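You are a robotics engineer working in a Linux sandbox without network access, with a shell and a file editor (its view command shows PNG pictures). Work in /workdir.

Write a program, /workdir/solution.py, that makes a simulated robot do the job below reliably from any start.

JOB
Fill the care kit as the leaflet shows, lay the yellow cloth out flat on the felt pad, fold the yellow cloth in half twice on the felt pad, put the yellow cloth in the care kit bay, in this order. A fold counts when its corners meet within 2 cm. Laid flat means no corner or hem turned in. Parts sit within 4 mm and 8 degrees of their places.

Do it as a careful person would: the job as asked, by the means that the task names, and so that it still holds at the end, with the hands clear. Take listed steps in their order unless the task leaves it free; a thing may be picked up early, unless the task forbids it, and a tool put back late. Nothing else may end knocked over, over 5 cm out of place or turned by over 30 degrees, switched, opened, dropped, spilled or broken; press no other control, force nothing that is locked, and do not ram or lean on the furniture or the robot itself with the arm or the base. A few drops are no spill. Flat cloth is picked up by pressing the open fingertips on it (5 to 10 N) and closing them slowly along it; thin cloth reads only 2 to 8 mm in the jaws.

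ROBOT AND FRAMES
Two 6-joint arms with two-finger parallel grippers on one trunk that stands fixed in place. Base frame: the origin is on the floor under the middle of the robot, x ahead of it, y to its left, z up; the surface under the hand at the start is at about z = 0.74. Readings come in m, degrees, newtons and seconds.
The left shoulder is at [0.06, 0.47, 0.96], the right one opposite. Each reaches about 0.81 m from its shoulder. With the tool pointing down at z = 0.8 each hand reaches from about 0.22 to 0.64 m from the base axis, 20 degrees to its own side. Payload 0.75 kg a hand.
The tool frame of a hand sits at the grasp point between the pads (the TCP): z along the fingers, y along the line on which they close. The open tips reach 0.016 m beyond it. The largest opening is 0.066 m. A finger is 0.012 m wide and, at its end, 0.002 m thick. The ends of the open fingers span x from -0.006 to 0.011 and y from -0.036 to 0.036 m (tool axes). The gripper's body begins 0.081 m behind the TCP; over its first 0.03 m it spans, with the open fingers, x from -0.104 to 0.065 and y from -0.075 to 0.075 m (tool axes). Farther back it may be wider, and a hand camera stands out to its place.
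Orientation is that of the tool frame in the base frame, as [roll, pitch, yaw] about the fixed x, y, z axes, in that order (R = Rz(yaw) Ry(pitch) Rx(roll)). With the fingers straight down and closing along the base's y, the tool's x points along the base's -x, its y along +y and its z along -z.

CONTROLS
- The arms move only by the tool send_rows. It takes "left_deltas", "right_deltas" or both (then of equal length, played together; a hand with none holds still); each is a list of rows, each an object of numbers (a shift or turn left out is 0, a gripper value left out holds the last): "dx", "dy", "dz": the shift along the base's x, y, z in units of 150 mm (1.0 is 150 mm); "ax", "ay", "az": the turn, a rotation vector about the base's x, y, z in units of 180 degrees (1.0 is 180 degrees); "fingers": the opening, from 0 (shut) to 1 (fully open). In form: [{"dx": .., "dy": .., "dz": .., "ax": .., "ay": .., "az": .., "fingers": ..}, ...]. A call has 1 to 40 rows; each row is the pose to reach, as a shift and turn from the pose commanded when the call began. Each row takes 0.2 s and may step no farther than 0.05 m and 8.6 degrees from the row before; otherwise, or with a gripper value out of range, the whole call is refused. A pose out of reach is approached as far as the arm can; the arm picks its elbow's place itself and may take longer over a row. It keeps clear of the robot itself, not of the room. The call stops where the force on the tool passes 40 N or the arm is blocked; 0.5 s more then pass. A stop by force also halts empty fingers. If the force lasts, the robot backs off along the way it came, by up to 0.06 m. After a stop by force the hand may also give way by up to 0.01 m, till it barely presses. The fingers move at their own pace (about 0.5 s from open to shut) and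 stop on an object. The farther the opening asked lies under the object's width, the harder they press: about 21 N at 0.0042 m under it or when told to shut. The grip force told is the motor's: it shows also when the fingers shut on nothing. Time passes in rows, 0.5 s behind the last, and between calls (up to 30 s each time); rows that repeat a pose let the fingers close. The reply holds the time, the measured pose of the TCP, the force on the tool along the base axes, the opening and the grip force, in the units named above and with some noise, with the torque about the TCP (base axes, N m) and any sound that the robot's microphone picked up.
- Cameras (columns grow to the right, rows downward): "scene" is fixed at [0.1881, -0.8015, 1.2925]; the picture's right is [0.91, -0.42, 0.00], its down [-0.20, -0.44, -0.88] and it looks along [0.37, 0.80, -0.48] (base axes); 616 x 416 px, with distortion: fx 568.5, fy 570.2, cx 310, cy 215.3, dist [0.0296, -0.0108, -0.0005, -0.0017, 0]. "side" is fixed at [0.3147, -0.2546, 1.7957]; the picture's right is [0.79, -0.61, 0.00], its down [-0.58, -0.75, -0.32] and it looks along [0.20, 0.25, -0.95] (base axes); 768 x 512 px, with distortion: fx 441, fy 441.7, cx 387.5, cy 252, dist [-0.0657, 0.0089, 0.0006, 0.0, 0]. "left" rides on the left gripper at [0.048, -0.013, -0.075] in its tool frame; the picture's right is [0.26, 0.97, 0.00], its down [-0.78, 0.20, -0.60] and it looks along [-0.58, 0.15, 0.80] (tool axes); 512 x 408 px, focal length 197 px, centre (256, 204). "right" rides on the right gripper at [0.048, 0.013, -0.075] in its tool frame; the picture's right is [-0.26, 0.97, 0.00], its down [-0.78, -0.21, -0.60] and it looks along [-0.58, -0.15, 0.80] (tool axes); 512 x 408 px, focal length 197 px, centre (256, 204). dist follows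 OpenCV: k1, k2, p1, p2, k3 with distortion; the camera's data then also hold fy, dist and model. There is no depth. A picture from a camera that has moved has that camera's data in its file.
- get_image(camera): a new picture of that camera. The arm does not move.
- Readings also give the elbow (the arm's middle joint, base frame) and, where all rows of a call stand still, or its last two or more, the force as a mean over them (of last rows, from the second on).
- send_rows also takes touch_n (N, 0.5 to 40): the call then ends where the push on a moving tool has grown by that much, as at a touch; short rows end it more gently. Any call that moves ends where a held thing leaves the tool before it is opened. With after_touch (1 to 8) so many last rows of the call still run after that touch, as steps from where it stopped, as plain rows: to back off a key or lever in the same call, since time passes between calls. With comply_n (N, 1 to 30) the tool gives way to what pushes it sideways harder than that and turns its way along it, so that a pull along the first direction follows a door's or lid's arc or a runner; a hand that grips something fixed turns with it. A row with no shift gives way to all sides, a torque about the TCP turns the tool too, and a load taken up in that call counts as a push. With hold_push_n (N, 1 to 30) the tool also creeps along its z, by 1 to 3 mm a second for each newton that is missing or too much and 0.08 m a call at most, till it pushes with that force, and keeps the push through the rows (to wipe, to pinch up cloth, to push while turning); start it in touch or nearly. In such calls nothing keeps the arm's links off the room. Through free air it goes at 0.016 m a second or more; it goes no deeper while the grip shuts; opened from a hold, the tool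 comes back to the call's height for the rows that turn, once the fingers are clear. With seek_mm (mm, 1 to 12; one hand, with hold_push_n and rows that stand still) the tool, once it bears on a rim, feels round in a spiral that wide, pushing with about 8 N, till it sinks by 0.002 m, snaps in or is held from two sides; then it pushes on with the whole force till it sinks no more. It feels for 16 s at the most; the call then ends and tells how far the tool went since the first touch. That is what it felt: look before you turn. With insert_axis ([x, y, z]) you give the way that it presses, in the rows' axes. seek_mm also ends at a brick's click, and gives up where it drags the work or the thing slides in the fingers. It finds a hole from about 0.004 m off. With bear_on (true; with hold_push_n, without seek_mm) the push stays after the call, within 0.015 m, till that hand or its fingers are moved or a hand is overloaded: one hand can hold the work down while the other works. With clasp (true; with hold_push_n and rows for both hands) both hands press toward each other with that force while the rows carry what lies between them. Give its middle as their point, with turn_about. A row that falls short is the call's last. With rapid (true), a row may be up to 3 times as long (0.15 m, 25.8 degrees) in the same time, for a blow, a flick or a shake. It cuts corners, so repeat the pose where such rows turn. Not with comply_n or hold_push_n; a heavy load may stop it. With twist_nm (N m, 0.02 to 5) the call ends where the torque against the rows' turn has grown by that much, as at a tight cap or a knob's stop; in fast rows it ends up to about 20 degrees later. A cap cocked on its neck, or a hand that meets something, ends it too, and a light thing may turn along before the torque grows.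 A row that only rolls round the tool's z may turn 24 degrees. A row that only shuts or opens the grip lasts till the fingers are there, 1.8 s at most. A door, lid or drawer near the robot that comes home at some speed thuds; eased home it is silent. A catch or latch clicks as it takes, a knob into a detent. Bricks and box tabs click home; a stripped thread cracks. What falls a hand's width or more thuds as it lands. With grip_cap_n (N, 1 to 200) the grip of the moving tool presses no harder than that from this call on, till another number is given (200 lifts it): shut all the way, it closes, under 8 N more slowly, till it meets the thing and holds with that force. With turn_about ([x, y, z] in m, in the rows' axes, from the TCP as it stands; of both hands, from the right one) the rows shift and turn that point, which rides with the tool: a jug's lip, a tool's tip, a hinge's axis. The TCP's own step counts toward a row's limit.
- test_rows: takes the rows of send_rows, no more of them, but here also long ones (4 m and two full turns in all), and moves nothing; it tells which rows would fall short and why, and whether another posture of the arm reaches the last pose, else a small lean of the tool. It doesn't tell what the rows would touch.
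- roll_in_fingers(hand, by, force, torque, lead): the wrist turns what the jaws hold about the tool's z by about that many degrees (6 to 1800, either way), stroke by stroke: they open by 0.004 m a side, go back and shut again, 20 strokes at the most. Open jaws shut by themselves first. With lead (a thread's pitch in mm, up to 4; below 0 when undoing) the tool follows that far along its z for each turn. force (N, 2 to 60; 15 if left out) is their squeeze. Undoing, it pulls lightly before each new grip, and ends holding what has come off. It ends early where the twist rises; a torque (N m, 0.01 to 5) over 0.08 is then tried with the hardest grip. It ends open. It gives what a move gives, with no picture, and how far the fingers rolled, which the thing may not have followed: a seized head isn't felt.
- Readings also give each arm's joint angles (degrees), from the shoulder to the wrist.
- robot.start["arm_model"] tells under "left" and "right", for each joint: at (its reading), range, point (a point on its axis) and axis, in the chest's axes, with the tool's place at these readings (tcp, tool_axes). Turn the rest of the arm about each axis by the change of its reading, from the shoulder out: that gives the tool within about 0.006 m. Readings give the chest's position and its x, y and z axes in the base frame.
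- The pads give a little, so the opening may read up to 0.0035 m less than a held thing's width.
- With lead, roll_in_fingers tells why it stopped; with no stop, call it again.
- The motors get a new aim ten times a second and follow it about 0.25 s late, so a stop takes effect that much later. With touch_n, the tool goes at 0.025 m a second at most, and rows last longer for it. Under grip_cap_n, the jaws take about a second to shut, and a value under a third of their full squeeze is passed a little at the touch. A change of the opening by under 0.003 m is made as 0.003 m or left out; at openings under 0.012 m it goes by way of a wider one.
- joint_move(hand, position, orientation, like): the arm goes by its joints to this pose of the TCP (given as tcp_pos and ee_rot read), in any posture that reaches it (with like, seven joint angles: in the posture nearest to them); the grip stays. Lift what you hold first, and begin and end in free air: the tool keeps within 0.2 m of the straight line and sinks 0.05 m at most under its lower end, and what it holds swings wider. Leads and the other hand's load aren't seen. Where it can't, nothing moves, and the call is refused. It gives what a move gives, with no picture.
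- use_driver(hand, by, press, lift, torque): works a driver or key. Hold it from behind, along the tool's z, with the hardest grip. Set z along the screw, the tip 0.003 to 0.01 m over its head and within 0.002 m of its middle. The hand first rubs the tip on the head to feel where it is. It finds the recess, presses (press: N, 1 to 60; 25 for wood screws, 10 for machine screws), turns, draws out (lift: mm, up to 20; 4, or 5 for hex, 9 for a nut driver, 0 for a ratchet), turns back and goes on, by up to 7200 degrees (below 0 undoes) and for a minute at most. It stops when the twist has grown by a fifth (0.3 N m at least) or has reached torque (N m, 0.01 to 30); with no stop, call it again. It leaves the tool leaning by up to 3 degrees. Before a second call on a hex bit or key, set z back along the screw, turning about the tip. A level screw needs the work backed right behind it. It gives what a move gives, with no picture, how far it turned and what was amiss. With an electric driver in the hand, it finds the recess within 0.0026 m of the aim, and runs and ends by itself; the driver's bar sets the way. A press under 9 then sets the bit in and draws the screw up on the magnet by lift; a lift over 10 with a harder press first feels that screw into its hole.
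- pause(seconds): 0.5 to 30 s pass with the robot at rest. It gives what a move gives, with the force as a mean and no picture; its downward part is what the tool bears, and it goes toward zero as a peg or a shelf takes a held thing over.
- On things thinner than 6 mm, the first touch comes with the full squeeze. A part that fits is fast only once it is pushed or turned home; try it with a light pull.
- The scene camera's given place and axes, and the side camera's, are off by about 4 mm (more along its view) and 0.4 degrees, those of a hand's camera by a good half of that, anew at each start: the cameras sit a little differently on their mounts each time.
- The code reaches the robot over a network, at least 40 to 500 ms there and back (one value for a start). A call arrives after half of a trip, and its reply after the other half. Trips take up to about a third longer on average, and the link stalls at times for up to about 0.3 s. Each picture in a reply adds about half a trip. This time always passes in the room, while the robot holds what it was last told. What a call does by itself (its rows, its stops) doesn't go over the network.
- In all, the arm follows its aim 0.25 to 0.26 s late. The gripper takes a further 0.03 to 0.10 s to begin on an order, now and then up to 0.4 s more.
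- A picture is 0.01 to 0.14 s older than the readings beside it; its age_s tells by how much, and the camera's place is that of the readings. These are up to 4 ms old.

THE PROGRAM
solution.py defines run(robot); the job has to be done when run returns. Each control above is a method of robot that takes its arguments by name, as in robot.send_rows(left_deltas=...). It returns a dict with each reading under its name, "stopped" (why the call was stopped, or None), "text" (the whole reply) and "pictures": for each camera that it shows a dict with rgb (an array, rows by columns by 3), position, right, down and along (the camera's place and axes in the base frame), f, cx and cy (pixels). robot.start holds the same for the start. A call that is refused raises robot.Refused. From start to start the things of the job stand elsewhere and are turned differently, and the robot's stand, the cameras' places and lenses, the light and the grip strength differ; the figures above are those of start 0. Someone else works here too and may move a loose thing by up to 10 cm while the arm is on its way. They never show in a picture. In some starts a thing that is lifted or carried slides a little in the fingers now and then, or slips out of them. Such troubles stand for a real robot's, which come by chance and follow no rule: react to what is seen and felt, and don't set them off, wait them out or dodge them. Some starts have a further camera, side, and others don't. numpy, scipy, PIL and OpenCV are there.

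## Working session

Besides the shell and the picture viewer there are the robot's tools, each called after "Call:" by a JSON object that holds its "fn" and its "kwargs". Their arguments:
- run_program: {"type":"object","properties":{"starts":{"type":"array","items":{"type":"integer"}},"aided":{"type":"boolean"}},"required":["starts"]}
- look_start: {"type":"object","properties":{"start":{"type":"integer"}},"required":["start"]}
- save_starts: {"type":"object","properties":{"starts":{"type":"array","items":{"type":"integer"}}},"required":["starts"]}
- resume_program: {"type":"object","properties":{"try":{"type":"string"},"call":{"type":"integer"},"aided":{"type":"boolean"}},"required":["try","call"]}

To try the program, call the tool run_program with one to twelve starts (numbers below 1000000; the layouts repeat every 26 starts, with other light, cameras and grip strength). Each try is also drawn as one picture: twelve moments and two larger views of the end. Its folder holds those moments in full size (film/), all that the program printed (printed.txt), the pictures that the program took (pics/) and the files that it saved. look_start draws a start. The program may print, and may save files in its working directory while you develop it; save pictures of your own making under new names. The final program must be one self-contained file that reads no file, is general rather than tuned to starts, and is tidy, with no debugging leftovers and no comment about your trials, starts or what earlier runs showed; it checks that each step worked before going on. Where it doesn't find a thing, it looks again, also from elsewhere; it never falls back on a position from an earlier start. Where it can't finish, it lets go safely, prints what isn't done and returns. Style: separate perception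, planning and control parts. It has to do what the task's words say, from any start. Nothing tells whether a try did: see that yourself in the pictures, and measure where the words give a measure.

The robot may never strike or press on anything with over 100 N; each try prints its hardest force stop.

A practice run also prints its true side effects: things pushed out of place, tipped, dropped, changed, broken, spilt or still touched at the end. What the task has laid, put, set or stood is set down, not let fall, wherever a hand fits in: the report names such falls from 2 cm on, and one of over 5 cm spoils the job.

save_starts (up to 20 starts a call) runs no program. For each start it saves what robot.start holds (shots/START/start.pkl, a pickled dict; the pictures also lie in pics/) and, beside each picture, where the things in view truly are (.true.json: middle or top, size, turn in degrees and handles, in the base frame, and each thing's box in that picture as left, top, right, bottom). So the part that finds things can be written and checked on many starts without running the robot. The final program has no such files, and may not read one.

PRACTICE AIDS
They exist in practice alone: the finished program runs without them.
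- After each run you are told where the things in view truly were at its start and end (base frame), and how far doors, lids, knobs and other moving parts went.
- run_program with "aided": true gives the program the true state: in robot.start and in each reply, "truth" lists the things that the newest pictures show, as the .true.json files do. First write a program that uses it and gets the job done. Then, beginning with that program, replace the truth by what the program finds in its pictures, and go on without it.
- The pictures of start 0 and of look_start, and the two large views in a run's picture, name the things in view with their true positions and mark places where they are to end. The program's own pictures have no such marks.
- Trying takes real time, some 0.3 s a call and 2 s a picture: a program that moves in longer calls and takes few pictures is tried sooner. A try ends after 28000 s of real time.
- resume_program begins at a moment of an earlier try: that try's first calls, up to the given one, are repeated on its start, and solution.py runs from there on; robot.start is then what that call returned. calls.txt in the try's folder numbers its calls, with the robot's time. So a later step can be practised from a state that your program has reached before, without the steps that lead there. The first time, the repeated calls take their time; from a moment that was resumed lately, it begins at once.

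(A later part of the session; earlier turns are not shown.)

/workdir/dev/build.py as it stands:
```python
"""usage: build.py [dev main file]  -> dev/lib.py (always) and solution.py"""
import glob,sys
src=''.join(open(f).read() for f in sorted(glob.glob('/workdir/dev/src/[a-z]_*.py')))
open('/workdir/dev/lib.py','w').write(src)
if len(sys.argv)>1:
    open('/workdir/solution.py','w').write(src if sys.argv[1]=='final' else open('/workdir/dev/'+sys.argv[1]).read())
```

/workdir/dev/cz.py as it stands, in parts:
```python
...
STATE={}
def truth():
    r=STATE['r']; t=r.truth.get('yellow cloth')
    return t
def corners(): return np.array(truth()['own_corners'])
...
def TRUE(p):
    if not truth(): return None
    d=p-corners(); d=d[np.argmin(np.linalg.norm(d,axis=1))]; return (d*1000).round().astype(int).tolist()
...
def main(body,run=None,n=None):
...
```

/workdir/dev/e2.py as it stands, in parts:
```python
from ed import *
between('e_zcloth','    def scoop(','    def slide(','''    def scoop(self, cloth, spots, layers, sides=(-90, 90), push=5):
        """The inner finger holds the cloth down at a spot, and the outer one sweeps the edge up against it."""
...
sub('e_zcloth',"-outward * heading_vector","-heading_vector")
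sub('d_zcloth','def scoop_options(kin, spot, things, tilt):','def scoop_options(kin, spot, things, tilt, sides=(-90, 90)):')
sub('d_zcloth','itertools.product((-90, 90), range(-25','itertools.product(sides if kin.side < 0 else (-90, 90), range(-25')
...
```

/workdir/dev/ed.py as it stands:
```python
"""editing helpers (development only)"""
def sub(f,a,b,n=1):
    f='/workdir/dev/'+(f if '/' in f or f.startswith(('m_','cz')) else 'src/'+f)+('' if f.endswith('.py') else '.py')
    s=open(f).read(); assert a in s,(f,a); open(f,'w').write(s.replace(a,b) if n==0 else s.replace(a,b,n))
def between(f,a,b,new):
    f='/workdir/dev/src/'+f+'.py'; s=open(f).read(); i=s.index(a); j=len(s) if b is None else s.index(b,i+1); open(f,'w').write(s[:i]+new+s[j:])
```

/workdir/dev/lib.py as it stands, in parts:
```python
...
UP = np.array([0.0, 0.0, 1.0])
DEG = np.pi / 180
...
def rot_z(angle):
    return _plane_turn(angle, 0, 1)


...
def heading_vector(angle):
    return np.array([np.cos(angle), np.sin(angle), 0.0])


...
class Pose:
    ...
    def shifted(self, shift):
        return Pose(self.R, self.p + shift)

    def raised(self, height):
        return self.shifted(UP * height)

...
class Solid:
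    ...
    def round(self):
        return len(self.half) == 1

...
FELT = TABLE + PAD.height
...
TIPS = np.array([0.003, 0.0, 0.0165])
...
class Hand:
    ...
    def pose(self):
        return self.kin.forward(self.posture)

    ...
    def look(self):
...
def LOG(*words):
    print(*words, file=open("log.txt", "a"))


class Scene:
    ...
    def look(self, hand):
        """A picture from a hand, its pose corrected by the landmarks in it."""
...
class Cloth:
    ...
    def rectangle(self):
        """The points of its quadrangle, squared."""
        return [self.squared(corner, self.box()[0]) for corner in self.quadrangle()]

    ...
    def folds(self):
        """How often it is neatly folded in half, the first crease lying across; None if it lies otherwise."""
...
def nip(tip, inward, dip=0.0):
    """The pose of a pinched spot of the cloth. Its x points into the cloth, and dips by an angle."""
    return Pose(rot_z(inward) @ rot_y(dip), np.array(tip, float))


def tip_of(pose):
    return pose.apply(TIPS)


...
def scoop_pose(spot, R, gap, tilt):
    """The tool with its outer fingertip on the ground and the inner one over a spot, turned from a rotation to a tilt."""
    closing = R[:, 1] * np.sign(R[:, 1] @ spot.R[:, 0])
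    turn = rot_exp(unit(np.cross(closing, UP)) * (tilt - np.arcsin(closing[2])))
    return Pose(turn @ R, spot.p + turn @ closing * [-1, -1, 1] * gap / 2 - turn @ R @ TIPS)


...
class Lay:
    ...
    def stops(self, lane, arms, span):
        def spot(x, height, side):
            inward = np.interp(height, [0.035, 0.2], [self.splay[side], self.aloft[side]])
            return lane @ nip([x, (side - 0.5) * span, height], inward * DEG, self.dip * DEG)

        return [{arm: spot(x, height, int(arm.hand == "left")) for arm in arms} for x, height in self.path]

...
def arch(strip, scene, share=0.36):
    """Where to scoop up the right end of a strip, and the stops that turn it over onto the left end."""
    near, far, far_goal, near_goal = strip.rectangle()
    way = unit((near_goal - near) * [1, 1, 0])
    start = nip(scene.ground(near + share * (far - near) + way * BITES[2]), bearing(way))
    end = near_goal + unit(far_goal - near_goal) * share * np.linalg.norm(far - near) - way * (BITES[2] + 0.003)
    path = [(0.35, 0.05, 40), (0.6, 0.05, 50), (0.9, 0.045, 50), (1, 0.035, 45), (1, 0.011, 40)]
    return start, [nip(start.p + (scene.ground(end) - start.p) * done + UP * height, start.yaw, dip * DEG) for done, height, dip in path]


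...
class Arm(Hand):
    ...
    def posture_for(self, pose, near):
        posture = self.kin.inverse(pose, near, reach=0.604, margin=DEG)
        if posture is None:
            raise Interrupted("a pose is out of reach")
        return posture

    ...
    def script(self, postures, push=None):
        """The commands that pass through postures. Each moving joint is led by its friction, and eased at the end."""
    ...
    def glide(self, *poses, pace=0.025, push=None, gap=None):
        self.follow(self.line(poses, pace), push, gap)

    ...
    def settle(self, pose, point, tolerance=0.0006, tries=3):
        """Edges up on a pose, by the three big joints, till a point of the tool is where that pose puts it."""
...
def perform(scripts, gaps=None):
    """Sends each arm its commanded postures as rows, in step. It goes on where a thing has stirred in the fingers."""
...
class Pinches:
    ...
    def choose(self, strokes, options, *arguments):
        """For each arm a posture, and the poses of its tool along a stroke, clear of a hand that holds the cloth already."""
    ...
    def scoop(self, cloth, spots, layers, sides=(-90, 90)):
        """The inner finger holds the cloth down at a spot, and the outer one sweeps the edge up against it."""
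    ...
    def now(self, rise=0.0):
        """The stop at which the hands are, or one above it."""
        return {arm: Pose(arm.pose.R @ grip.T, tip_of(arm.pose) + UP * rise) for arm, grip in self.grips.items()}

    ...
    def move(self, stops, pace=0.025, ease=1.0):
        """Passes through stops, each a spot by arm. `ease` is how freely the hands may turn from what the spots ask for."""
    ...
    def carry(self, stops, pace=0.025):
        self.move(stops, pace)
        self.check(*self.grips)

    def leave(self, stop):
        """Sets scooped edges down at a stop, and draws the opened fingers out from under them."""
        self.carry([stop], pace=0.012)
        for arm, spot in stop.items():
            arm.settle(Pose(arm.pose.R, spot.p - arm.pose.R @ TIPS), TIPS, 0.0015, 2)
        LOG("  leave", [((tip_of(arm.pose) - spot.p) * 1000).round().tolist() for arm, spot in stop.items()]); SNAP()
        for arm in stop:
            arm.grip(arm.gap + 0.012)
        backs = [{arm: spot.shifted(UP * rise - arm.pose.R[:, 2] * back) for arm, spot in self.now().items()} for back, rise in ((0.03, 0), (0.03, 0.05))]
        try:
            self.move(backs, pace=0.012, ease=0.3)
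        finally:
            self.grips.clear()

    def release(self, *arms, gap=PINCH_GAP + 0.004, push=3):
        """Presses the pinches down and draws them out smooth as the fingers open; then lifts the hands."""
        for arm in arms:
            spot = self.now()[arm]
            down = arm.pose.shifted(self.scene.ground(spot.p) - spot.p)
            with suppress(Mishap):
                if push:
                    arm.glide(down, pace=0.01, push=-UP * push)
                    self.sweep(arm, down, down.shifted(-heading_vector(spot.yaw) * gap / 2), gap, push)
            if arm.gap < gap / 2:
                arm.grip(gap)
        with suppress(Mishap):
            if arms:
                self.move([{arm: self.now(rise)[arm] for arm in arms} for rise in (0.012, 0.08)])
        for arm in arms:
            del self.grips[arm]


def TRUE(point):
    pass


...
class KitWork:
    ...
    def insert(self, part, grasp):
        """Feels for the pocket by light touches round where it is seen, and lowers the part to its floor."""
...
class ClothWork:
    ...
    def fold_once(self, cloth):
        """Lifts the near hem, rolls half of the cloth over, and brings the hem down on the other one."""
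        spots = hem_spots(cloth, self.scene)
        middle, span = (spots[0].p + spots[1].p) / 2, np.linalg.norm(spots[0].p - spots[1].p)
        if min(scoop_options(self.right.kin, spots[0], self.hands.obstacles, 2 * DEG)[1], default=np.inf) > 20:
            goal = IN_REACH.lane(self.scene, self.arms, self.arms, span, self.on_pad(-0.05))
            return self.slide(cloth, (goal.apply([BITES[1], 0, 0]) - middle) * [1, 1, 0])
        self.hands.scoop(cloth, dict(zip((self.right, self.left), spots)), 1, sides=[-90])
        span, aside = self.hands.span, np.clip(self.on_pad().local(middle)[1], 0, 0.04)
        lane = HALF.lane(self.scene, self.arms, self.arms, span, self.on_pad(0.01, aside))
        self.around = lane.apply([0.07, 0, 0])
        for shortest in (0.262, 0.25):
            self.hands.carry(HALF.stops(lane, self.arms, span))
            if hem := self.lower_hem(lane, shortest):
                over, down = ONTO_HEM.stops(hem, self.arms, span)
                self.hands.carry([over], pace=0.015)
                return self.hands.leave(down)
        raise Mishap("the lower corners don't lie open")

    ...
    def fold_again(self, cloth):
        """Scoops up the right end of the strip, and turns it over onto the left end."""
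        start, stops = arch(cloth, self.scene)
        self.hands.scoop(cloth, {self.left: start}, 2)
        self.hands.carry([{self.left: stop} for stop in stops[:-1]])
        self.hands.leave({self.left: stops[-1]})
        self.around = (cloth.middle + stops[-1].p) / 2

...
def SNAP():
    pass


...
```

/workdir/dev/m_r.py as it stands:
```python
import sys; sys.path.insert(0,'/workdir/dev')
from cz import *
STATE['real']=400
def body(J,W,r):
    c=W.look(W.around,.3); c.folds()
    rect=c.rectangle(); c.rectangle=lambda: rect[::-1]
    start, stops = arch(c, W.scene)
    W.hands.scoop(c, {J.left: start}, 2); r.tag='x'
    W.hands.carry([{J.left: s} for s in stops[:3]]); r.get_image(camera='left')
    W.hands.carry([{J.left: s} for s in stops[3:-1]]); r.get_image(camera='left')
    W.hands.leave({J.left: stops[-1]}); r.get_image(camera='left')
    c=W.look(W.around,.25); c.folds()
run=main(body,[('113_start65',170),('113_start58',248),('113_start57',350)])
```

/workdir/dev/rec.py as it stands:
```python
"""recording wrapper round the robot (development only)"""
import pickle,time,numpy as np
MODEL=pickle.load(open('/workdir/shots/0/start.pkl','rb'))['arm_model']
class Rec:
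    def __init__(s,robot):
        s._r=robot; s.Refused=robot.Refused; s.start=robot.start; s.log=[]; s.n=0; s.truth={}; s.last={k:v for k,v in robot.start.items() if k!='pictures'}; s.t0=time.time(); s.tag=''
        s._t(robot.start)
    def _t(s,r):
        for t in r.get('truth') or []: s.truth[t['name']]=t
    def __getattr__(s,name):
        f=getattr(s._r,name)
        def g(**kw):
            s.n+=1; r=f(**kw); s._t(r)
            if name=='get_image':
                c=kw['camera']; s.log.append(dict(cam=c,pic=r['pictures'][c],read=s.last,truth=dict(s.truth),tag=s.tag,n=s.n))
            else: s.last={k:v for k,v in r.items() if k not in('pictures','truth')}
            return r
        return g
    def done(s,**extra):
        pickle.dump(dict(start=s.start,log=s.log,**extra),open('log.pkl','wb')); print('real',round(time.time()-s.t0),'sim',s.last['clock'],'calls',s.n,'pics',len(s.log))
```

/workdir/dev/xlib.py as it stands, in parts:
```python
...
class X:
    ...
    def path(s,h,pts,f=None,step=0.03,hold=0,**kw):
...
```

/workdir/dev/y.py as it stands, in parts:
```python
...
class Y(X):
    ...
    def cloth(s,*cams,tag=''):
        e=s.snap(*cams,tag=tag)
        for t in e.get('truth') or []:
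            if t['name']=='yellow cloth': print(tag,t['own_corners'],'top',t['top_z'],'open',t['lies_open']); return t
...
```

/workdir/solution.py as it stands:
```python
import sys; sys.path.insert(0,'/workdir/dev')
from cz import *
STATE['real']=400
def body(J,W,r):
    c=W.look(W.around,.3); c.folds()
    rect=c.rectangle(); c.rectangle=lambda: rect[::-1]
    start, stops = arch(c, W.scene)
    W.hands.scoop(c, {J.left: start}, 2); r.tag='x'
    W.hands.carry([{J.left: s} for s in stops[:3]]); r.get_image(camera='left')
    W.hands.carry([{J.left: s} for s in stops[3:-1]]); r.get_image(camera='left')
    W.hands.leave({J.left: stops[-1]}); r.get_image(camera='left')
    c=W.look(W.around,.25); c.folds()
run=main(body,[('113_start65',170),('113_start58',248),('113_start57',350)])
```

```bash
cd /workdir; R=$(ls runs | tail -1); cat runs/$R/log.txt | cut -c1-250; ls runs/$R | head -50; cat dev/raw.py
```

```text
   reg left tray r0 sup 0.84 n 145 chi 23.3
shape 0.511 [146. 293.] [139, 296, 136, 280] 0.94 [0.5, 0.5, 0.9, 1.2] [[1, -6], [132, -11], [141, 17], [6, -1]] (0.51, [[0, 0, 0], [-11, 275, 0], [-18, 260, 6], [8, 7, 17]], [18, 20, 255, 261, 269, 275])
  choose 0.0 [[21.0, 44.0, 82.0, 5.0, 52.0, 20.0]]
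  felt 1.8 2.0
  scoop left [0.8 6.6] [2.6 3.6 1.6] gap 0.0027
  lifted 0.0026 [0, 0, 0, 0, 0, 0, 0, 0, 1, 1, 1, 1]
  snap [[518.0, 235.0, 785.0], [380.0, -471.0, 983.0]] [[476, 39, 744], [485, 261, 781], [464, 231, 810], [483, 46, 761]] 0.0026 0.0143
  leave [[-1.0, 1.0, 0.0]]
  snap [[524.0, 78.0, 754.0], [380.0, -471.0, 983.0]] [[476, 39, 744], [485, 100, 755], [484, 46, 769], [480, 41, 753]] 0.0026 0.0143
   reg left tray r0 sup 0.45 n 23 chi 0.1
   reg left tray r0 sup 0.65 n 60 chi 0.0
shape 0.328 [148. 205.] [133, 206, 123, 170] 0.85 [0.8, 0.5, 0.8, 1.0] [[3, -4], [132, -4], [111, 51], [4, -7]] (0.34, [[0, 0, 0], [-13, 149, 2], [-23, 171, 5], [4, 1, 9]], [10, 24, 149, 150, 172, 173])
ck 204
calls.txt
ck_204.pkl
film
film.png
log.pkl
log.txt
pics
printed.txt
show_0176.png
show_0203.png
solution.py
"""raw pictures by call number or tag: raw.py run sel,sel cols [width]"""
import sys; from common import *
runs=sorted(glob.glob('/workdir/runs/*'))[-1:] if sys.argv[1]=='last' else sum([sorted(glob.glob(f"/workdir/runs/{r}"+("" if "start" in r else "*"))) for r in sys.argv[1].split(',')],[])
w=int(sys.argv[4]) if len(sys.argv)>4 else 400; ims=[]
for r in runs:
  for e in pickle.load(open(r+'/log.pkl','rb'))['log']:
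    if str(e['n']) in sys.argv[2].split(',') or e['tag'] in sys.argv[2].split(','):
        im=e['pic']['rgb']
        if os.environ.get('CROP'): im=eval('im['+os.environ['CROP']+']')
        im=cv2.resize(im,(w,w*im.shape[0]//im.shape[1]),interpolation=cv2.INTER_AREA); cv2.putText(im,f"{os.path.basename(r).replace('start','')} {e['n']} {e['cam']} {e['tag']}",(4,14),0,.45,(255,0,0),1); ims.append(im)
h=max(i.shape[0] for i in ims); ims=[np.pad(i,((0,h-i.shape[0]),(0,0),(0,0))) for i in ims]
b=sheet(ims,int(sys.argv[3]))
if os.environ.get('ADD'):
    a=cv2.imread('/workdir/view/a.png')[...,::-1]; b=np.vstack([np.pad(i,((0,0),(0,max(a.shape[1],b.shape[1])-i.shape[1]),(0,0))) for i in (a,b)])
save('a',b)
```

```bash
cd /workdir/dev; python raw.py 122 x,snap 3 500
```

```text
(no output)
```

View /workdir/view/a.png

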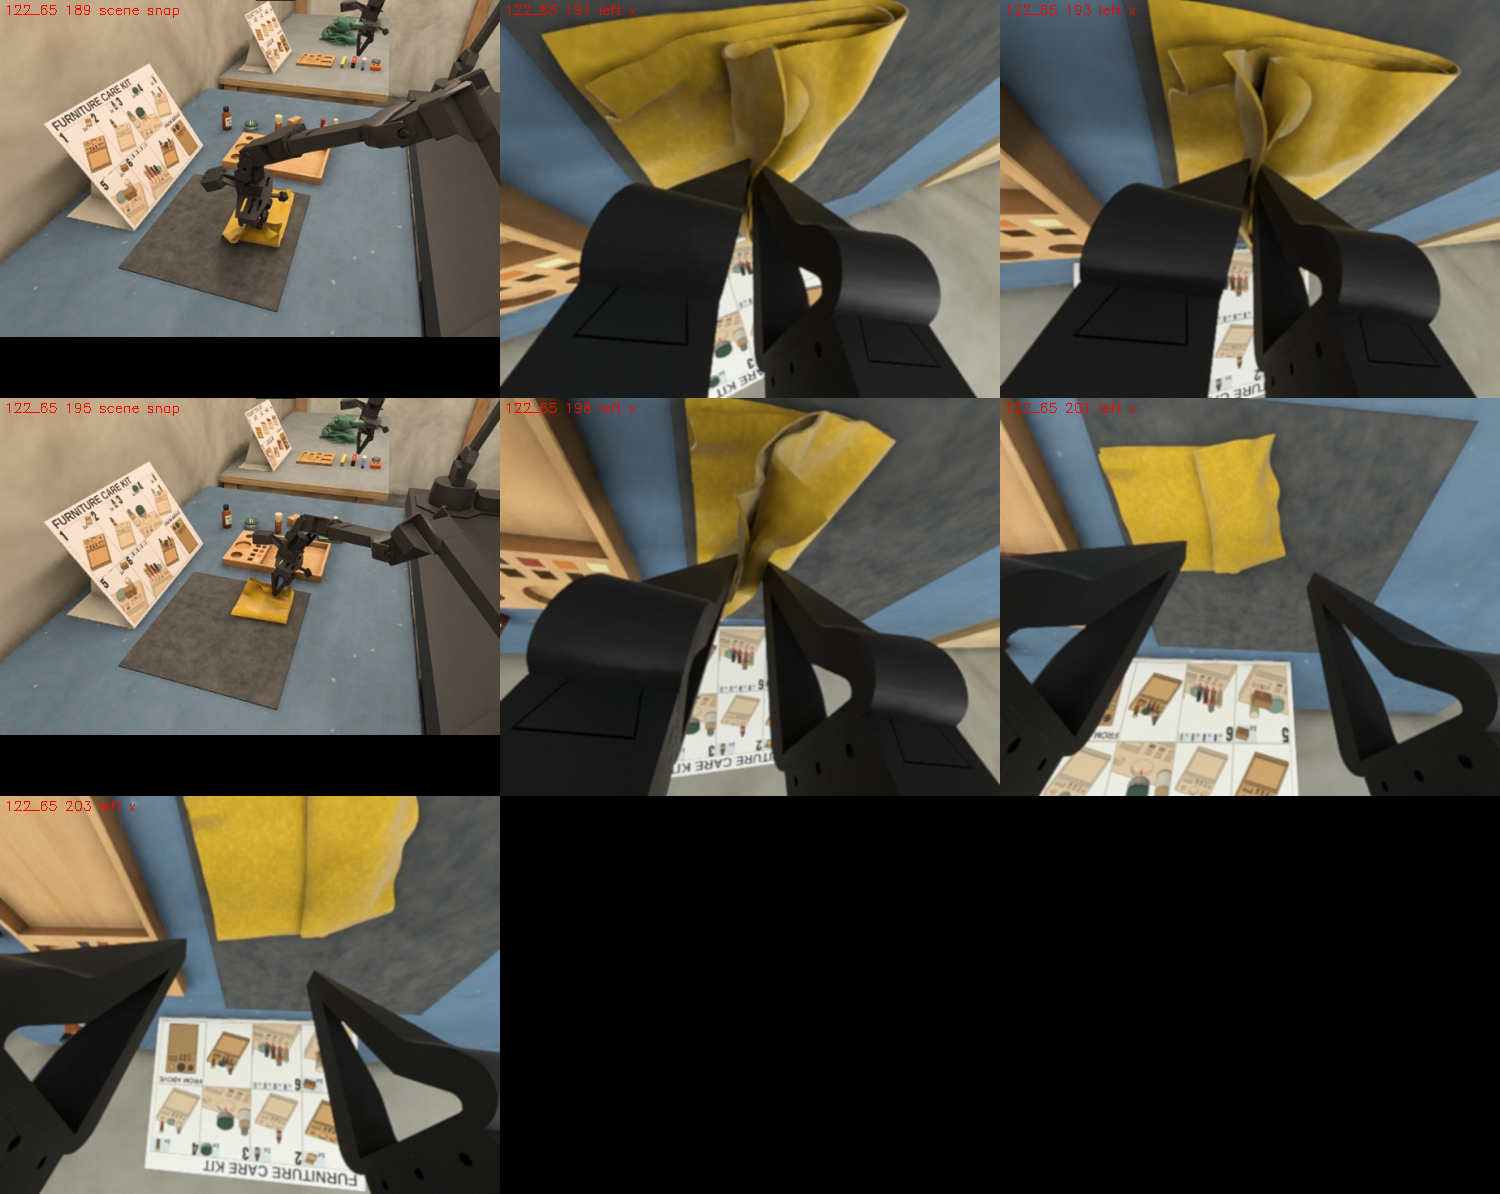

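```bash
cd /workdir/dev; cat src/e_control.py | sed -n 1,175p
```

```text
# ======================================================================================
# Control: one arm, moved to true poses in spite of its soft joints and their friction
# ======================================================================================

STIRRED = "left the tool"      # a stop that also comes where cloth only shifts in the fingers


class Mishap(Exception):
    """A step did not work out."""


class Interrupted(Mishap):
    """The robot refused a motion, or ended it early."""


class Link:
    """The robot's controls, with its newest readings and, as far as they are known, the commanded poses by hand."""

    def __init__(self, robot):
        self.robot, self.readings, self.aims = robot, robot.start, {}

    def call(self, control, **arguments):
        try:
            self.readings = getattr(self.robot, control)(**arguments)
        except self.robot.Refused as refusal:
            return f"refused: {refusal}"
        if self.readings["stopped"]:
            LOG("  STOPPED", self.readings["stopped"][:70])
            self.aims.clear()
        return self.readings["stopped"]

    def picture(self, camera):
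        return self.robot.get_image(camera=camera)["pictures"][camera]


class Arm(Hand):
    """Moves a hand. The commanded pose leads the true one by sag and friction."""

    SAG = np.array([0, 0.175, 0.155, 1.1, 0.6, 0]) * DEG              # per N m of the links' weight
    GIVE = np.array([0.175, 0.175, 0.155, 1.1, 0.6, 1.1]) * DEG       # per N m of load
    FRICTION = np.array([0.15, 0.11, 0.36, 0.17, 0.18, 0.13]) * DEG
    LOADED_FRICTION = np.array([0, 0.11, 0, 0, 0, 0]) * DEG           # per N m of the links' weight
    NEGLIGIBLE = np.array([0.04, 0.05, 0.06, 0.15, 0.15, 0.2]) * DEG

    @property
    def aim(self):
        return self.link.aims.get(self.hand) or self.kin.forward(self.lead(self.posture, 0))

    @property
    def lost(self):
        """Whether the part that it held has slipped out."""
        return self.held is not None and self.gap < 0.004

    def posture_for(self, pose, near):
        posture = self.kin.inverse(pose, near, reach=0.604, margin=DEG)
        if posture is None:
            raise Interrupted("a pose is out of reach")
        return posture

    def lead(self, posture, way, push=None):
        """The command under which the joints come to rest at a posture, pushing with a force at the tips."""
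        torque = -self.kin.gravity_torque(posture)
        friction = self.FRICTION + self.LOADED_FRICTION * np.abs(torque)
        aim = posture - self.offsets + self.SAG * torque + way * friction
        if push is not None:
            aim = aim + self.GIVE * (self.kin.jacobian(posture)[3:].T @ push)
        return aim

    def swing(self, posture):
        """Goes by the joints to a posture, through free air."""
        aim = self.lead(posture, np.sign(posture - self.posture))
        pose = self.kin.forward(aim)
        stopped = self.link.call(
            "joint_move", hand=self.hand, position=pose.p.tolist(), like=np.insert(aim / DEG, 2, 0).tolist(),
            orientation=Rotation.from_matrix(pose.R).as_euler("xyz", degrees=True).tolist())
        if not stopped:
            self.link.aims[self.hand] = pose
        elif stopped.startswith("refused") or (STIRRED in stopped and not self.lost):
            LOG("  by rows", stopped[:60], (self.posture / DEG).round(), (posture / DEG).round())
            self.follow(np.linspace(self.posture, posture, int(np.abs(posture - self.posture).max() / (5 * DEG)) + 2)[1:])
        else:
            raise Interrupted(stopped)

    def _send(self, aims, gaps=None):
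        perform({self: aims}, gaps)

    def script(self, postures, push=None):
        """The commands that pass through postures. Each moving joint is led by its friction, and eased at the end."""
        aims, resting = [], self.posture
        for posture in postures:
            moving = np.abs(posture - resting) > self.NEGLIGIBLE
            aims.append(self.lead(posture, np.sign(posture - resting) * moving, push))
            resting = np.where(moving, posture, resting)
        return aims + [aims[-1]] + ([self.lead(resting, 0)] if push is None else [])

    def follow(self, postures, push=None, gap=None):
        aims = self.script(postures, push)
        self._send(aims, [gap] * len(aims))

    def line(self, poses, pace):
        """The postures along straight lines through poses, at most `pace` apart."""
        near = self.posture
        postures, start = [], self.kin.forward(near)
        for end in poses:
            step = start.step_to(end)
            count = int(max(np.linalg.norm(step[3:]) / pace, np.linalg.norm(step[:3]) / (6 * DEG))) + 1
            for share in np.arange(1, count + 1) / count:
                near = self.posture_for(start.nudged(step * share), near)
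                postures.append(near)
            start = end
        return postures

    def glide(self, *poses, pace=0.025, push=None, gap=None):
        self.follow(self.line(poses, pace), push, gap)

    def rise(self):
        """Straight up, slowly at first, till the hand can travel."""
        with suppress(Interrupted):
            self.glide(self.pose.raised(0.02), pace=0.007)
        self.glide(aloft(self, self.pose))

    def settle(self, pose, point, tolerance=0.0006, tries=3):
        """Edges up on a pose, by the three big joints, till a point of the tool is where that pose puts it."""
        for _ in range(tries):
            now = self.pose.apply(point)
            miss = pose.apply(point) - now
            if np.hypot(*miss[:2]) < tolerance and abs(miss[2]) < 2.5 * tolerance:
                break
            axes, points, _, _ = self.kin.chain(self.posture)
            levers = np.vstack([np.cross(axes, now - points)[:3].T, 0.02 * np.eye(3)])
            change = np.linalg.lstsq(levers, np.r_[miss, 0, 0, 0], rcond=None)[0]
            self.follow([self.posture + np.r_[change, 0, 0, 0]])

    def grip(self, gap):
        """Sets the opening, with the arm at ease."""
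        self._send([self.lead(self.posture, 0)] * 2, [None, gap])


def perform(scripts, gaps=None):
    """Sends each arm its commanded postures as rows, in step. It goes on where a thing has stirred in the fingers."""
    arms, stirs = list(scripts), 0
    link = arms[0].link
    rows = [([arm.kin.forward(posture) for arm, posture in zip(arms, postures)], gap)
            for postures, gap in zip(zip(*scripts.values()), gaps or itertools.repeat(None))]
    while rows:
        origins = [arm.aim for arm in arms]
        rows = list(in_short_steps(origins, rows))
        batch = rows[:40]
        stopped = link.call("send_rows", **{arm.hand + "_deltas": [as_row(origins[i].step_to(aims[i]), gap) for aims, gap in batch]
                                            for i, arm in enumerate(arms)})
        if not stopped:
            link.aims.update(zip([arm.hand for arm in arms], batch[-1][0]))
            rows = rows[len(batch):]
        elif STIRRED in stopped and stirs < 8 and not any(arm.lost for arm in arms):
            row = re.search(r"row (\d+)", stopped)
            rows, stirs = rows[min(int(row[1]) if row else len(batch), len(rows) - 1):], stirs + 1
        else:
            raise Interrupted(stopped)


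def in_short_steps(last, rows):
    """Rows of poses and an opening, with more put in where a step is too long."""
    for aims, gap in rows:
        steps = np.array([a.step_to(b) for a, b in zip(last, aims)])
        count = int((np.linalg.norm(steps.reshape(-1, 2, 3), axis=2) / [7.5 * DEG, 0.044]).max()) + 1
        for done in range(1, count + 1):
            yield [aim.nudged(step * done / count) for aim, step in zip(last, steps)], gap
        last = aims


def as_row(step, gap):
    row = dict(zip(["ax", "ay", "az", "dx", "dy", "dz"], (step / np.repeat([np.pi, 0.15], 3)).tolist()))
    return row if gap is None else row | {"fingers": float(np.clip(gap / OPENING, 0, 1))}
```

```bash
cd /workdir/dev; cat > e.py <<'EOF'
from ed import *
between('e_zcloth',"    def leave(self, stop):","    def release(",'''    def leave(self, stop, gap):
        """Sets scooped edges down at a stop, raises the upper fingers, and draws the lower ones out from under the cloth."""
        self.carry([stop], pace=0.012)
        for arm, spot in stop.items():
            arm.settle(Pose(arm.pose.R, spot.p - arm.pose.R @ TIPS), TIPS, 0.0015, 2)
        LOG("  leave", [((tip_of(arm.pose) - spot.p) * 1000).round().tolist() for arm, spot in stop.items()]); SNAP()
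        for arm in stop:
            upward, gaps = arm.pose.R[:, 1] * np.sign(arm.pose.R[2, 1]), np.linspace(arm.gap, gap, int(gap / 0.008) + 1)[1:]
            postures = [arm.posture_for(arm.pose.shifted(upward * (opening - arm.gap) / 2), arm.posture) for opening in gaps]
            perform({arm: arm.script(postures)}, [*gaps, gap, gap])
        PIC(arm)
        backs = [{arm: spot.shifted(UP * rise - arm.pose.R[:, 2] * back) for arm, spot in self.now().items()} for back, rise in ((0.03, 0), (0.04, 0.04))]
        try:
            self.move(backs, pace=0.012, ease=0.3)
        finally:
            self.grips.clear()

''')
sub('e_zcloth',"def TRUE(point):","def PIC(arm):\n    pass\n\n\ndef TRUE(point):")
sub('g_cloth',"self.hands.leave(down)","self.hands.leave(down, 0.016)")
sub('g_cloth',"self.hands.leave({self.left: stops[-1]})","self.hands.leave({self.left: stops[-1]}, 0.045)")
sub('d_zcloth',"(1, 0.035, 45), (1, 0.011, 40)]","(1, 0.035, 50), (1, 0.011, 48)]")
EOF
PYTHONPATH=. python e.py; cat >> cz.py <<'EOF'
def pic(arm):
    r=STATE['r']; t=r.tag; r.tag='snap'; r.get_image(camera=arm.hand); r.tag=t
    if truth(): LOG('  pic',(tip_of(arm.pose)*1000).round().tolist(),(corners()*1000).round().astype(int).tolist(),arm.gap)
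lib.PIC=pic
EOF
sed -i 's/W.hands.leave({J.left: stops\[-1\]})/W.hands.leave({J.left: stops[-1]},.045)/' m_r.py; python build.py m_r.py
```

```text
(no output)
```

Call:
{"fn": "resume_program", "kwargs": {"try": "113_start65", "call": 170, "aided": true}}

```text
start 65: the program ran to its end; ended at 386 s after 35 calls; force stops 0; side effects: none; picture: runs/123_start65/film.png
truly, at the start (base frame, m): care kit tray middle [0.561, -0.123, 0.753], turned -91.0 degrees; small oil bottle middle [0.792, -0.271, 0.783], turned -71.0 degrees; beeswax tin middle [0.707, -0.3, 0.752], turned -73.0 degrees; round wax dauber middle [0.603, -0.283, 0.776], turned -112.0 degrees; cork rubbing block middle [0.562, -0.363, 0.756], turned -119.0 degrees; cream filler stick middle [0.415, -0.337, 0.774], turned -74.0 degrees; orange filler stick middle [0.441, -0.277, 0.774], turned -74.0 degrees; red filler stick middle [0.455, -0.325, 0.774], turned -74.0 degrees; black filler stick middle [0.401, -0.289, 0.774], turned -74.0 degrees; yellow cloth middle [0.59, 0.24, 0.763], its own corners [[0.555, 0.229, 0.744], [0.61, 0.159, 0.744], [0.53, 0.21, 0.769], [0.662, 0.332, 0.748]], 20% lying open; felt pad top [0.605, 0.215, 0.743], turned -90.0 degrees; care kit bay top [0.507, -0.122, 0.746], turned -91.0 degrees; orange pocket tape middle [0.298, -1.11, 0.753], turned -90.0 degrees
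truly, at the end (base frame, m): care kit tray middle [0.561, -0.123, 0.753], turned -91.0 degrees; small oil bottle middle [0.792, -0.271, 0.783], turned -71.0 degrees; beeswax tin middle [0.707, -0.3, 0.752], turned -73.0 degrees; round wax dauber middle [0.603, -0.283, 0.776], turned -112.0 degrees; cork rubbing block middle [0.562, -0.363, 0.756], turned -119.0 degrees; cream filler stick middle [0.415, -0.337, 0.774], turned -74.0 degrees; orange filler stick middle [0.441, -0.277, 0.774], turned -74.0 degrees; red filler stick middle [0.455, -0.325, 0.774], turned -74.0 degrees; black filler stick middle [0.401, -0.289, 0.774], turned -74.0 degrees; yellow cloth middle [0.535, 0.113, 0.749], its own corners [[0.475, 0.039, 0.744], [0.481, 0.12, 0.754], [0.479, 0.043, 0.757], [0.477, 0.04, 0.748]], 25% lying open; felt pad top [0.605, 0.215, 0.743], turned -90.0 degrees; care kit bay top [0.507, -0.122, 0.746], turned -91.0 degrees; wax stick block middle [0.428, -0.307, 0.749], turned -74.0 degrees; leaflet middle [0.911, 0.087, 0.873], turned -88.0 degrees
real 81 sim 386.1 calls 205 pics 12
```

```bash
cd /workdir; R=$(ls runs | tail -1); cat runs/$R/log.txt | cut -c1-250; cd dev; python raw.py last x,snap 3 500
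```

```text
shape 0.515 [147. 295.] [140, 298, 137, 280] 0.93 [0.5, 0.6, 0.9, 1.2] [[1, -6], [133, -11], [141, 19], [6, -1]] (0.51, [[0, 0, 0], [-11, 275, 0], [-18, 260, 6], [8, 7, 17]], [18, 20, 255, 261, 269, 275])
  choose 0.0 [[21.0, 44.0, 82.0, 5.0, 52.0, 20.0]]
  felt 1.9 2.0
  scoop left [0.9 6.7] [3.6 2.1 1.6] gap 0.0027
  lifted 0.0027 [0, 0, 0, 0, 0, 0, 0, 0, 1, 1, 1, 1]
  snap [[518.0, 236.0, 785.0], [380.0, -472.0, 982.0]] [[476, 39, 744], [485, 263, 781], [465, 238, 811], [482, 46, 760]] 0.0027 0.0143
  leave [[-0.0, -0.0, 1.0]]
  snap [[525.0, 77.0, 755.0], [379.0, -472.0, 982.0]] [[476, 39, 744], [486, 103, 755], [475, 65, 775], [477, 41, 748]] 0.0026 0.0143
  pic [528.0, 95.0, 763.0] [[475, 39, 744], [483, 123, 761], [481, 47, 768], [478, 40, 748]] 0.0449
   reg left tray r0 sup 0.77 n 68 chi 9.3
shape 0.262 [147. 147.] [142, 138, 144, 141] 0.95 [0.5, 0.6, 0.9, 0.6] [[2, -6], [140, -8], [133, 53], [-11, 54]] (0.25, [[0, 0, 0], [6, 81, 10], [4, 4, 13], [2, 1, 4]], [5, 10, 14, 77, 80, 82])
ck 205
```

View /workdir/view/a.png

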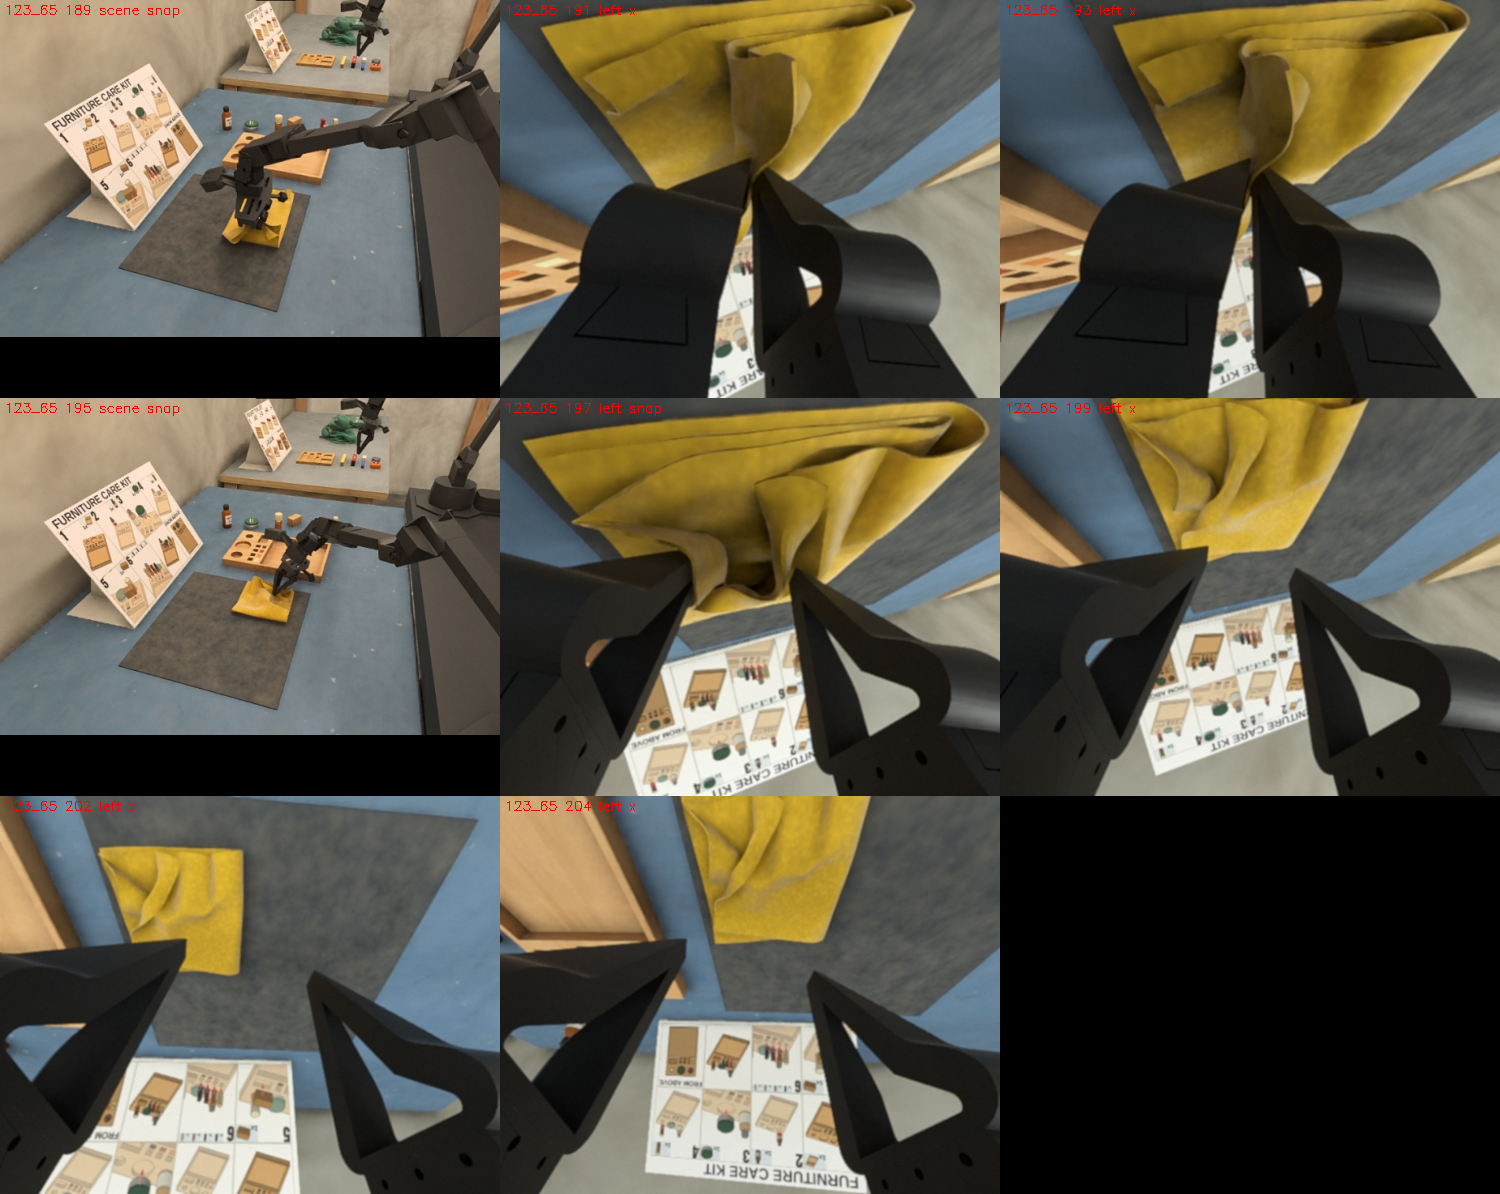

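```bash
cd /workdir/dev; cat > m_r.py <<'EOF'
import sys; sys.path.insert(0,'/workdir/dev')
from cz import *
STATE['real']=400
def comb(H,arm,spot,h=.011,gap=.04,stroke=.05):
    R=arm.pose.R; way=heading_vector(spot.yaw); outer=tip_of(arm.pose)-way*arm.gap/2; outer[2]=FELT+h
    gaps=np.linspace(arm.gap,gap,6)[1:]
    P=[arm.posture_for(scoop_pose(Pose(rot_z(spot.yaw),outer+way*g),R,g,t*DEG),arm.posture) for g,t in zip(gaps,(-10,-3,2,4,4))]
    perform({arm:arm.script(P)},[*gaps,gap,gap]); lib.PIC(arm)
    arm.glide(arm.pose.shifted(way*stroke/2),pace=.008); lib.PIC(arm)
    arm.glide(arm.pose.shifted(way*stroke/2),pace=.008); lib.PIC(arm)
    arm.glide(arm.pose.shifted(way*.005+UP*.05)); H.grips.clear()
def body(J,W,r):
    c=W.look(W.around,.3); c.folds(); H=W.hands; arm=J.left
    rect=c.rectangle(); c.rectangle=lambda: rect[::-1]
    start, stops = arch(c, W.scene, .3)
    H.scoop(c, {arm: start}, 2); r.tag='x'
    H.carry([{arm: s} for s in stops[:-1]])
    end=nip(stops[-1].p,start.yaw,20*DEG)
    H.carry([{arm:end}],pace=.012); arm.settle(Pose(arm.pose.R, end.p - arm.pose.R @ TIPS), TIPS, 0.0015, 2); lib.PIC(arm)
    comb(H,arm,start)
    c=W.look(W.around,.25); c.folds()
run=main(body,[('113_start65',170),('113_start58',248),('113_start57',350)])
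EOF
python build.py m_r.py
```

```text
(no output)
```

Call:
{"fn": "resume_program", "kwargs": {"try": "113_start65", "call": 170, "aided": true}}

```text
start 65: the program ran to its end; ended at 374 s after 23 calls; force stops 0; side effects: ck cloth is still touched; picture: runs/124_start65/film.png
truly, at the start (base frame, m): care kit tray middle [0.561, -0.123, 0.753], turned -91.0 degrees; small oil bottle middle [0.792, -0.271, 0.783], turned -71.0 degrees; beeswax tin middle [0.707, -0.3, 0.752], turned -73.0 degrees; round wax dauber middle [0.603, -0.283, 0.776], turned -112.0 degrees; cork rubbing block middle [0.562, -0.363, 0.756], turned -119.0 degrees; cream filler stick middle [0.415, -0.337, 0.774], turned -74.0 degrees; orange filler stick middle [0.441, -0.277, 0.774], turned -74.0 degrees; red filler stick middle [0.455, -0.325, 0.774], turned -74.0 degrees; black filler stick middle [0.401, -0.289, 0.774], turned -74.0 degrees; yellow cloth middle [0.59, 0.24, 0.763], its own corners [[0.555, 0.229, 0.744], [0.61, 0.159, 0.744], [0.53, 0.21, 0.769], [0.662, 0.332, 0.748]], 20% lying open; felt pad top [0.605, 0.215, 0.743], turned -90.0 degrees; care kit bay top [0.507, -0.122, 0.746], turned -91.0 degrees; orange pocket tape middle [0.298, -1.11, 0.753], turned -90.0 degrees
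truly, at the end (base frame, m): care kit tray middle [0.561, -0.123, 0.753], turned -91.0 degrees; small oil bottle middle [0.792, -0.271, 0.783], turned -71.0 degrees; beeswax tin middle [0.707, -0.3, 0.752], turned -73.0 degrees; round wax dauber middle [0.603, -0.283, 0.776], turned -112.0 degrees; cork rubbing block middle [0.562, -0.363, 0.756], turned -119.0 degrees; cream filler stick middle [0.415, -0.337, 0.774], turned -74.0 degrees; orange filler stick middle [0.441, -0.277, 0.774], turned -74.0 degrees; red filler stick middle [0.455, -0.325, 0.774], turned -74.0 degrees; black filler stick middle [0.401, -0.289, 0.774], turned -74.0 degrees; yellow cloth middle [0.533, 0.11, 0.75], its own corners [[0.476, 0.038, 0.744], [0.493, 0.104, 0.752], [0.478, 0.058, 0.771], [0.48, 0.04, 0.752]], 25% lying open; felt pad top [0.605, 0.215, 0.743], turned -90.0 degrees; care kit bay top [0.507, -0.122, 0.746], turned -91.0 degrees; wax stick block middle [0.428, -0.307, 0.749], turned -74.0 degrees; leaflet middle [0.911, 0.087, 0.873], turned -88.0 degrees
~~~~^^^^^^^^^
  File "solution.py", line 20, in body
    comb(H,arm,start)
    ~~~~^^^^^^^^^^^^^
  File "solution.py", line 7, in comb
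    P=[arm.posture_for(scoop_pose(Pose(rot_z(spot.yaw),outer+way*g),R,g,t*DEG),arm.posture) for g,t in zip(gaps,(-10,-3,2,4,4))]
       ~~~~~~~~~~~~~~~^^^^^^^^^^^^^^^^^^^^^^^^^^^^^^^^^^^^^^^^^^^^^^^^^^^^^^^^^^^^^^^^^^^^^
  File "/workdir/dev/lib.py", line 1948, in posture_for
    raise Interrupted("a pose is out of reach")
lib.Interrupted: a pose is out of reach

real 71 sim 373.4 calls 193 pics 6
```

```bash
cd /workdir; R=$(ls runs | tail -1); cat runs/$R/log.txt | cut -c1-250; cd dev; python raw.py last x,snap 3 500
```

```text
shape 0.512 [146. 293.] [139, 296, 136, 280] 0.94 [0.6, 0.4, 0.8, 1.2] [[1, -6], [132, -11], [140, 17], [5, -1]] (0.51, [[0, 0, 0], [-11, 275, 0], [-18, 260, 6], [8, 7, 17]], [18, 20, 255, 261, 269, 275])
  choose 0.0 [[22.0, 43.0, 85.0, 5.0, 51.0, 21.0]]
  felt 1.6 2.0
  scoop left [0.6 6.4] [2.  3.9 1.5] gap 0.0029
  lifted 0.0027 [0, 0, 0, 0, 0, 0, 0, 0, 1, 1, 1, 1]
  snap [[509.0, 235.0, 785.0], [379.0, -472.0, 982.0]] [[476, 39, 744], [490, 264, 781], [464, 245, 809], [484, 47, 761]] 0.0027 0.0143
  pic [516.0, 77.0, 754.0] [[476, 38, 744], [493, 104, 752], [478, 58, 771], [480, 40, 752]] 0.0027
ck 193
```

View /workdir/view/a.png

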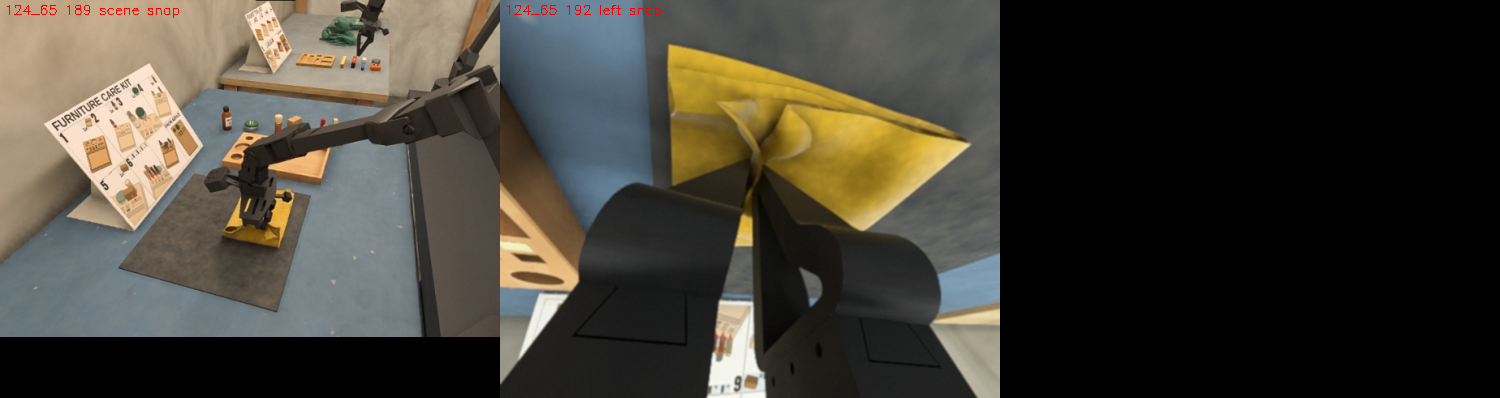

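```bash
cd /workdir/dev; cat > m_r.py <<'EOF'
import sys; sys.path.insert(0,'/workdir/dev')
from cz import *
STATE['real']=400
def comb(H,arm,spot,end,h=.011,gap=.04,stroke=.05):
    way=heading_vector(spot.yaw); outer=end.copy(); outer[2]=FELT+h
    R=H.choose({arm:(nip(outer+way*(stroke+gap/2),spot.yaw),)},scoop_options,0,(90 if arm.pose.R[:,1]@way*0 else -90,90))[arm][1].R
    print(R.round(2),arm.pose.R.round(2))
    at=lambda g,t,s=0: scoop_pose(Pose(rot_z(spot.yaw),outer+way*(g+s)),R,g,t*DEG)
    arm.glide(at(arm.gap,-20),pace=.012); arm.settle(at(arm.gap,-20),TIPS,.0015,2); lib.PIC(arm)
    gaps=np.linspace(arm.gap,gap,6)[1:]
    P=[arm.posture_for(at(g,t),arm.posture) for g,t in zip(gaps,(-10,-3,2,4,4))]
    perform({arm:arm.script(P)},[*gaps,gap,gap]); lib.PIC(arm)
    arm.glide(at(gap,4,stroke/2),pace=.008); lib.PIC(arm)
    arm.glide(at(gap,4,stroke),pace=.008); lib.PIC(arm)
    arm.glide(arm.pose.raised(.04)); H.grips.clear(); lib.PIC(arm)
def body(J,W,r):
    c=W.look(W.around,.3); c.folds(); H=W.hands; arm=J.left
    rect=c.rectangle(); c.rectangle=lambda: rect[::-1]
    start, stops = arch(c, W.scene, .3)
    H.scoop(c, {arm: start}, 2); r.tag='x'
    H.carry([{arm: s} for s in stops[:-1]])
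    comb(H,arm,start,stops[-1].p)
    c=W.look(W.around,.25); c.folds()
run=main(body,[('113_start65',170),('113_start58',248),('113_start57',350)])
EOF
python build.py m_r.py
```

```text
(no output)
```

Call:
{"fn": "resume_program", "kwargs": {"try": "113_start65", "call": 170, "aided": true}}

```text
start 65: the program ran to its end; ended at 370 s after 21 calls; force stops 0; side effects: ck cloth is still touched; picture: runs/125_start65/film.png
truly, at the start (base frame, m): care kit tray middle [0.561, -0.123, 0.753], turned -91.0 degrees; small oil bottle middle [0.792, -0.271, 0.783], turned -71.0 degrees; beeswax tin middle [0.707, -0.3, 0.752], turned -73.0 degrees; round wax dauber middle [0.603, -0.283, 0.776], turned -112.0 degrees; cork rubbing block middle [0.562, -0.363, 0.756], turned -119.0 degrees; cream filler stick middle [0.415, -0.337, 0.774], turned -74.0 degrees; orange filler stick middle [0.441, -0.277, 0.774], turned -74.0 degrees; red filler stick middle [0.455, -0.325, 0.774], turned -74.0 degrees; black filler stick middle [0.401, -0.289, 0.774], turned -74.0 degrees; yellow cloth middle [0.59, 0.24, 0.763], its own corners [[0.555, 0.229, 0.744], [0.61, 0.159, 0.744], [0.53, 0.21, 0.769], [0.662, 0.332, 0.748]], 20% lying open; felt pad top [0.605, 0.215, 0.743], turned -90.0 degrees; care kit bay top [0.507, -0.122, 0.746], turned -91.0 degrees; orange pocket tape middle [0.298, -1.11, 0.753], turned -90.0 degrees
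truly, at the end (base frame, m): care kit tray middle [0.561, -0.123, 0.753], turned -91.0 degrees; small oil bottle middle [0.792, -0.271, 0.783], turned -71.0 degrees; beeswax tin middle [0.707, -0.3, 0.752], turned -73.0 degrees; round wax dauber middle [0.603, -0.283, 0.776], turned -112.0 degrees; cork rubbing block middle [0.562, -0.363, 0.756], turned -119.0 degrees; cream filler stick middle [0.415, -0.337, 0.774], turned -74.0 degrees; orange filler stick middle [0.441, -0.277, 0.774], turned -74.0 degrees; red filler stick middle [0.455, -0.325, 0.774], turned -74.0 degrees; black filler stick middle [0.401, -0.289, 0.774], turned -74.0 degrees; yellow cloth middle [0.535, 0.11, 0.757], its own corners [[0.476, 0.038, 0.744], [0.497, 0.109, 0.777], [0.466, 0.087, 0.785], [0.484, 0.046, 0.761]], 25% lying open; felt pad top [0.605, 0.215, 0.743], turned -90.0 degrees; care kit bay top [0.507, -0.122, 0.746], turned -91.0 degrees; wax stick block middle [0.428, -0.307, 0.749], turned -74.0 degrees; leaflet middle [0.911, 0.087, 0.873], turned -88.0 degrees
body
    comb(H,arm,start,stops[-1].p)
    ~~~~^^^^^^^^^^^^^^^^^^^^^^^^^
  File "solution.py", line 6, in comb
    R=H.choose({arm:(nip(outer+way*(stroke+gap/2),spot.yaw),)},scoop_options,0,(90 if arm.pose.R[:,1]@way*0 else -90,90))[arm][1].R
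      ~~~~~~~~^^^^^^^^^^^^^^^^^^^^^^^^^^^^^^^^^^^^^^^^^^^^^^^^^^^^^^^^^^^^^^^^^^^^^^^^^^^^^^^^^^^^^^^^^^^^^^^^^^^^^^^^^^^
  File "/workdir/dev/lib.py", line 2093, in choose
    raise Mishap("the cloth is out of reach")
lib.Mishap: the cloth is out of reach

real 59 sim 370.3 calls 191 pics 5
```

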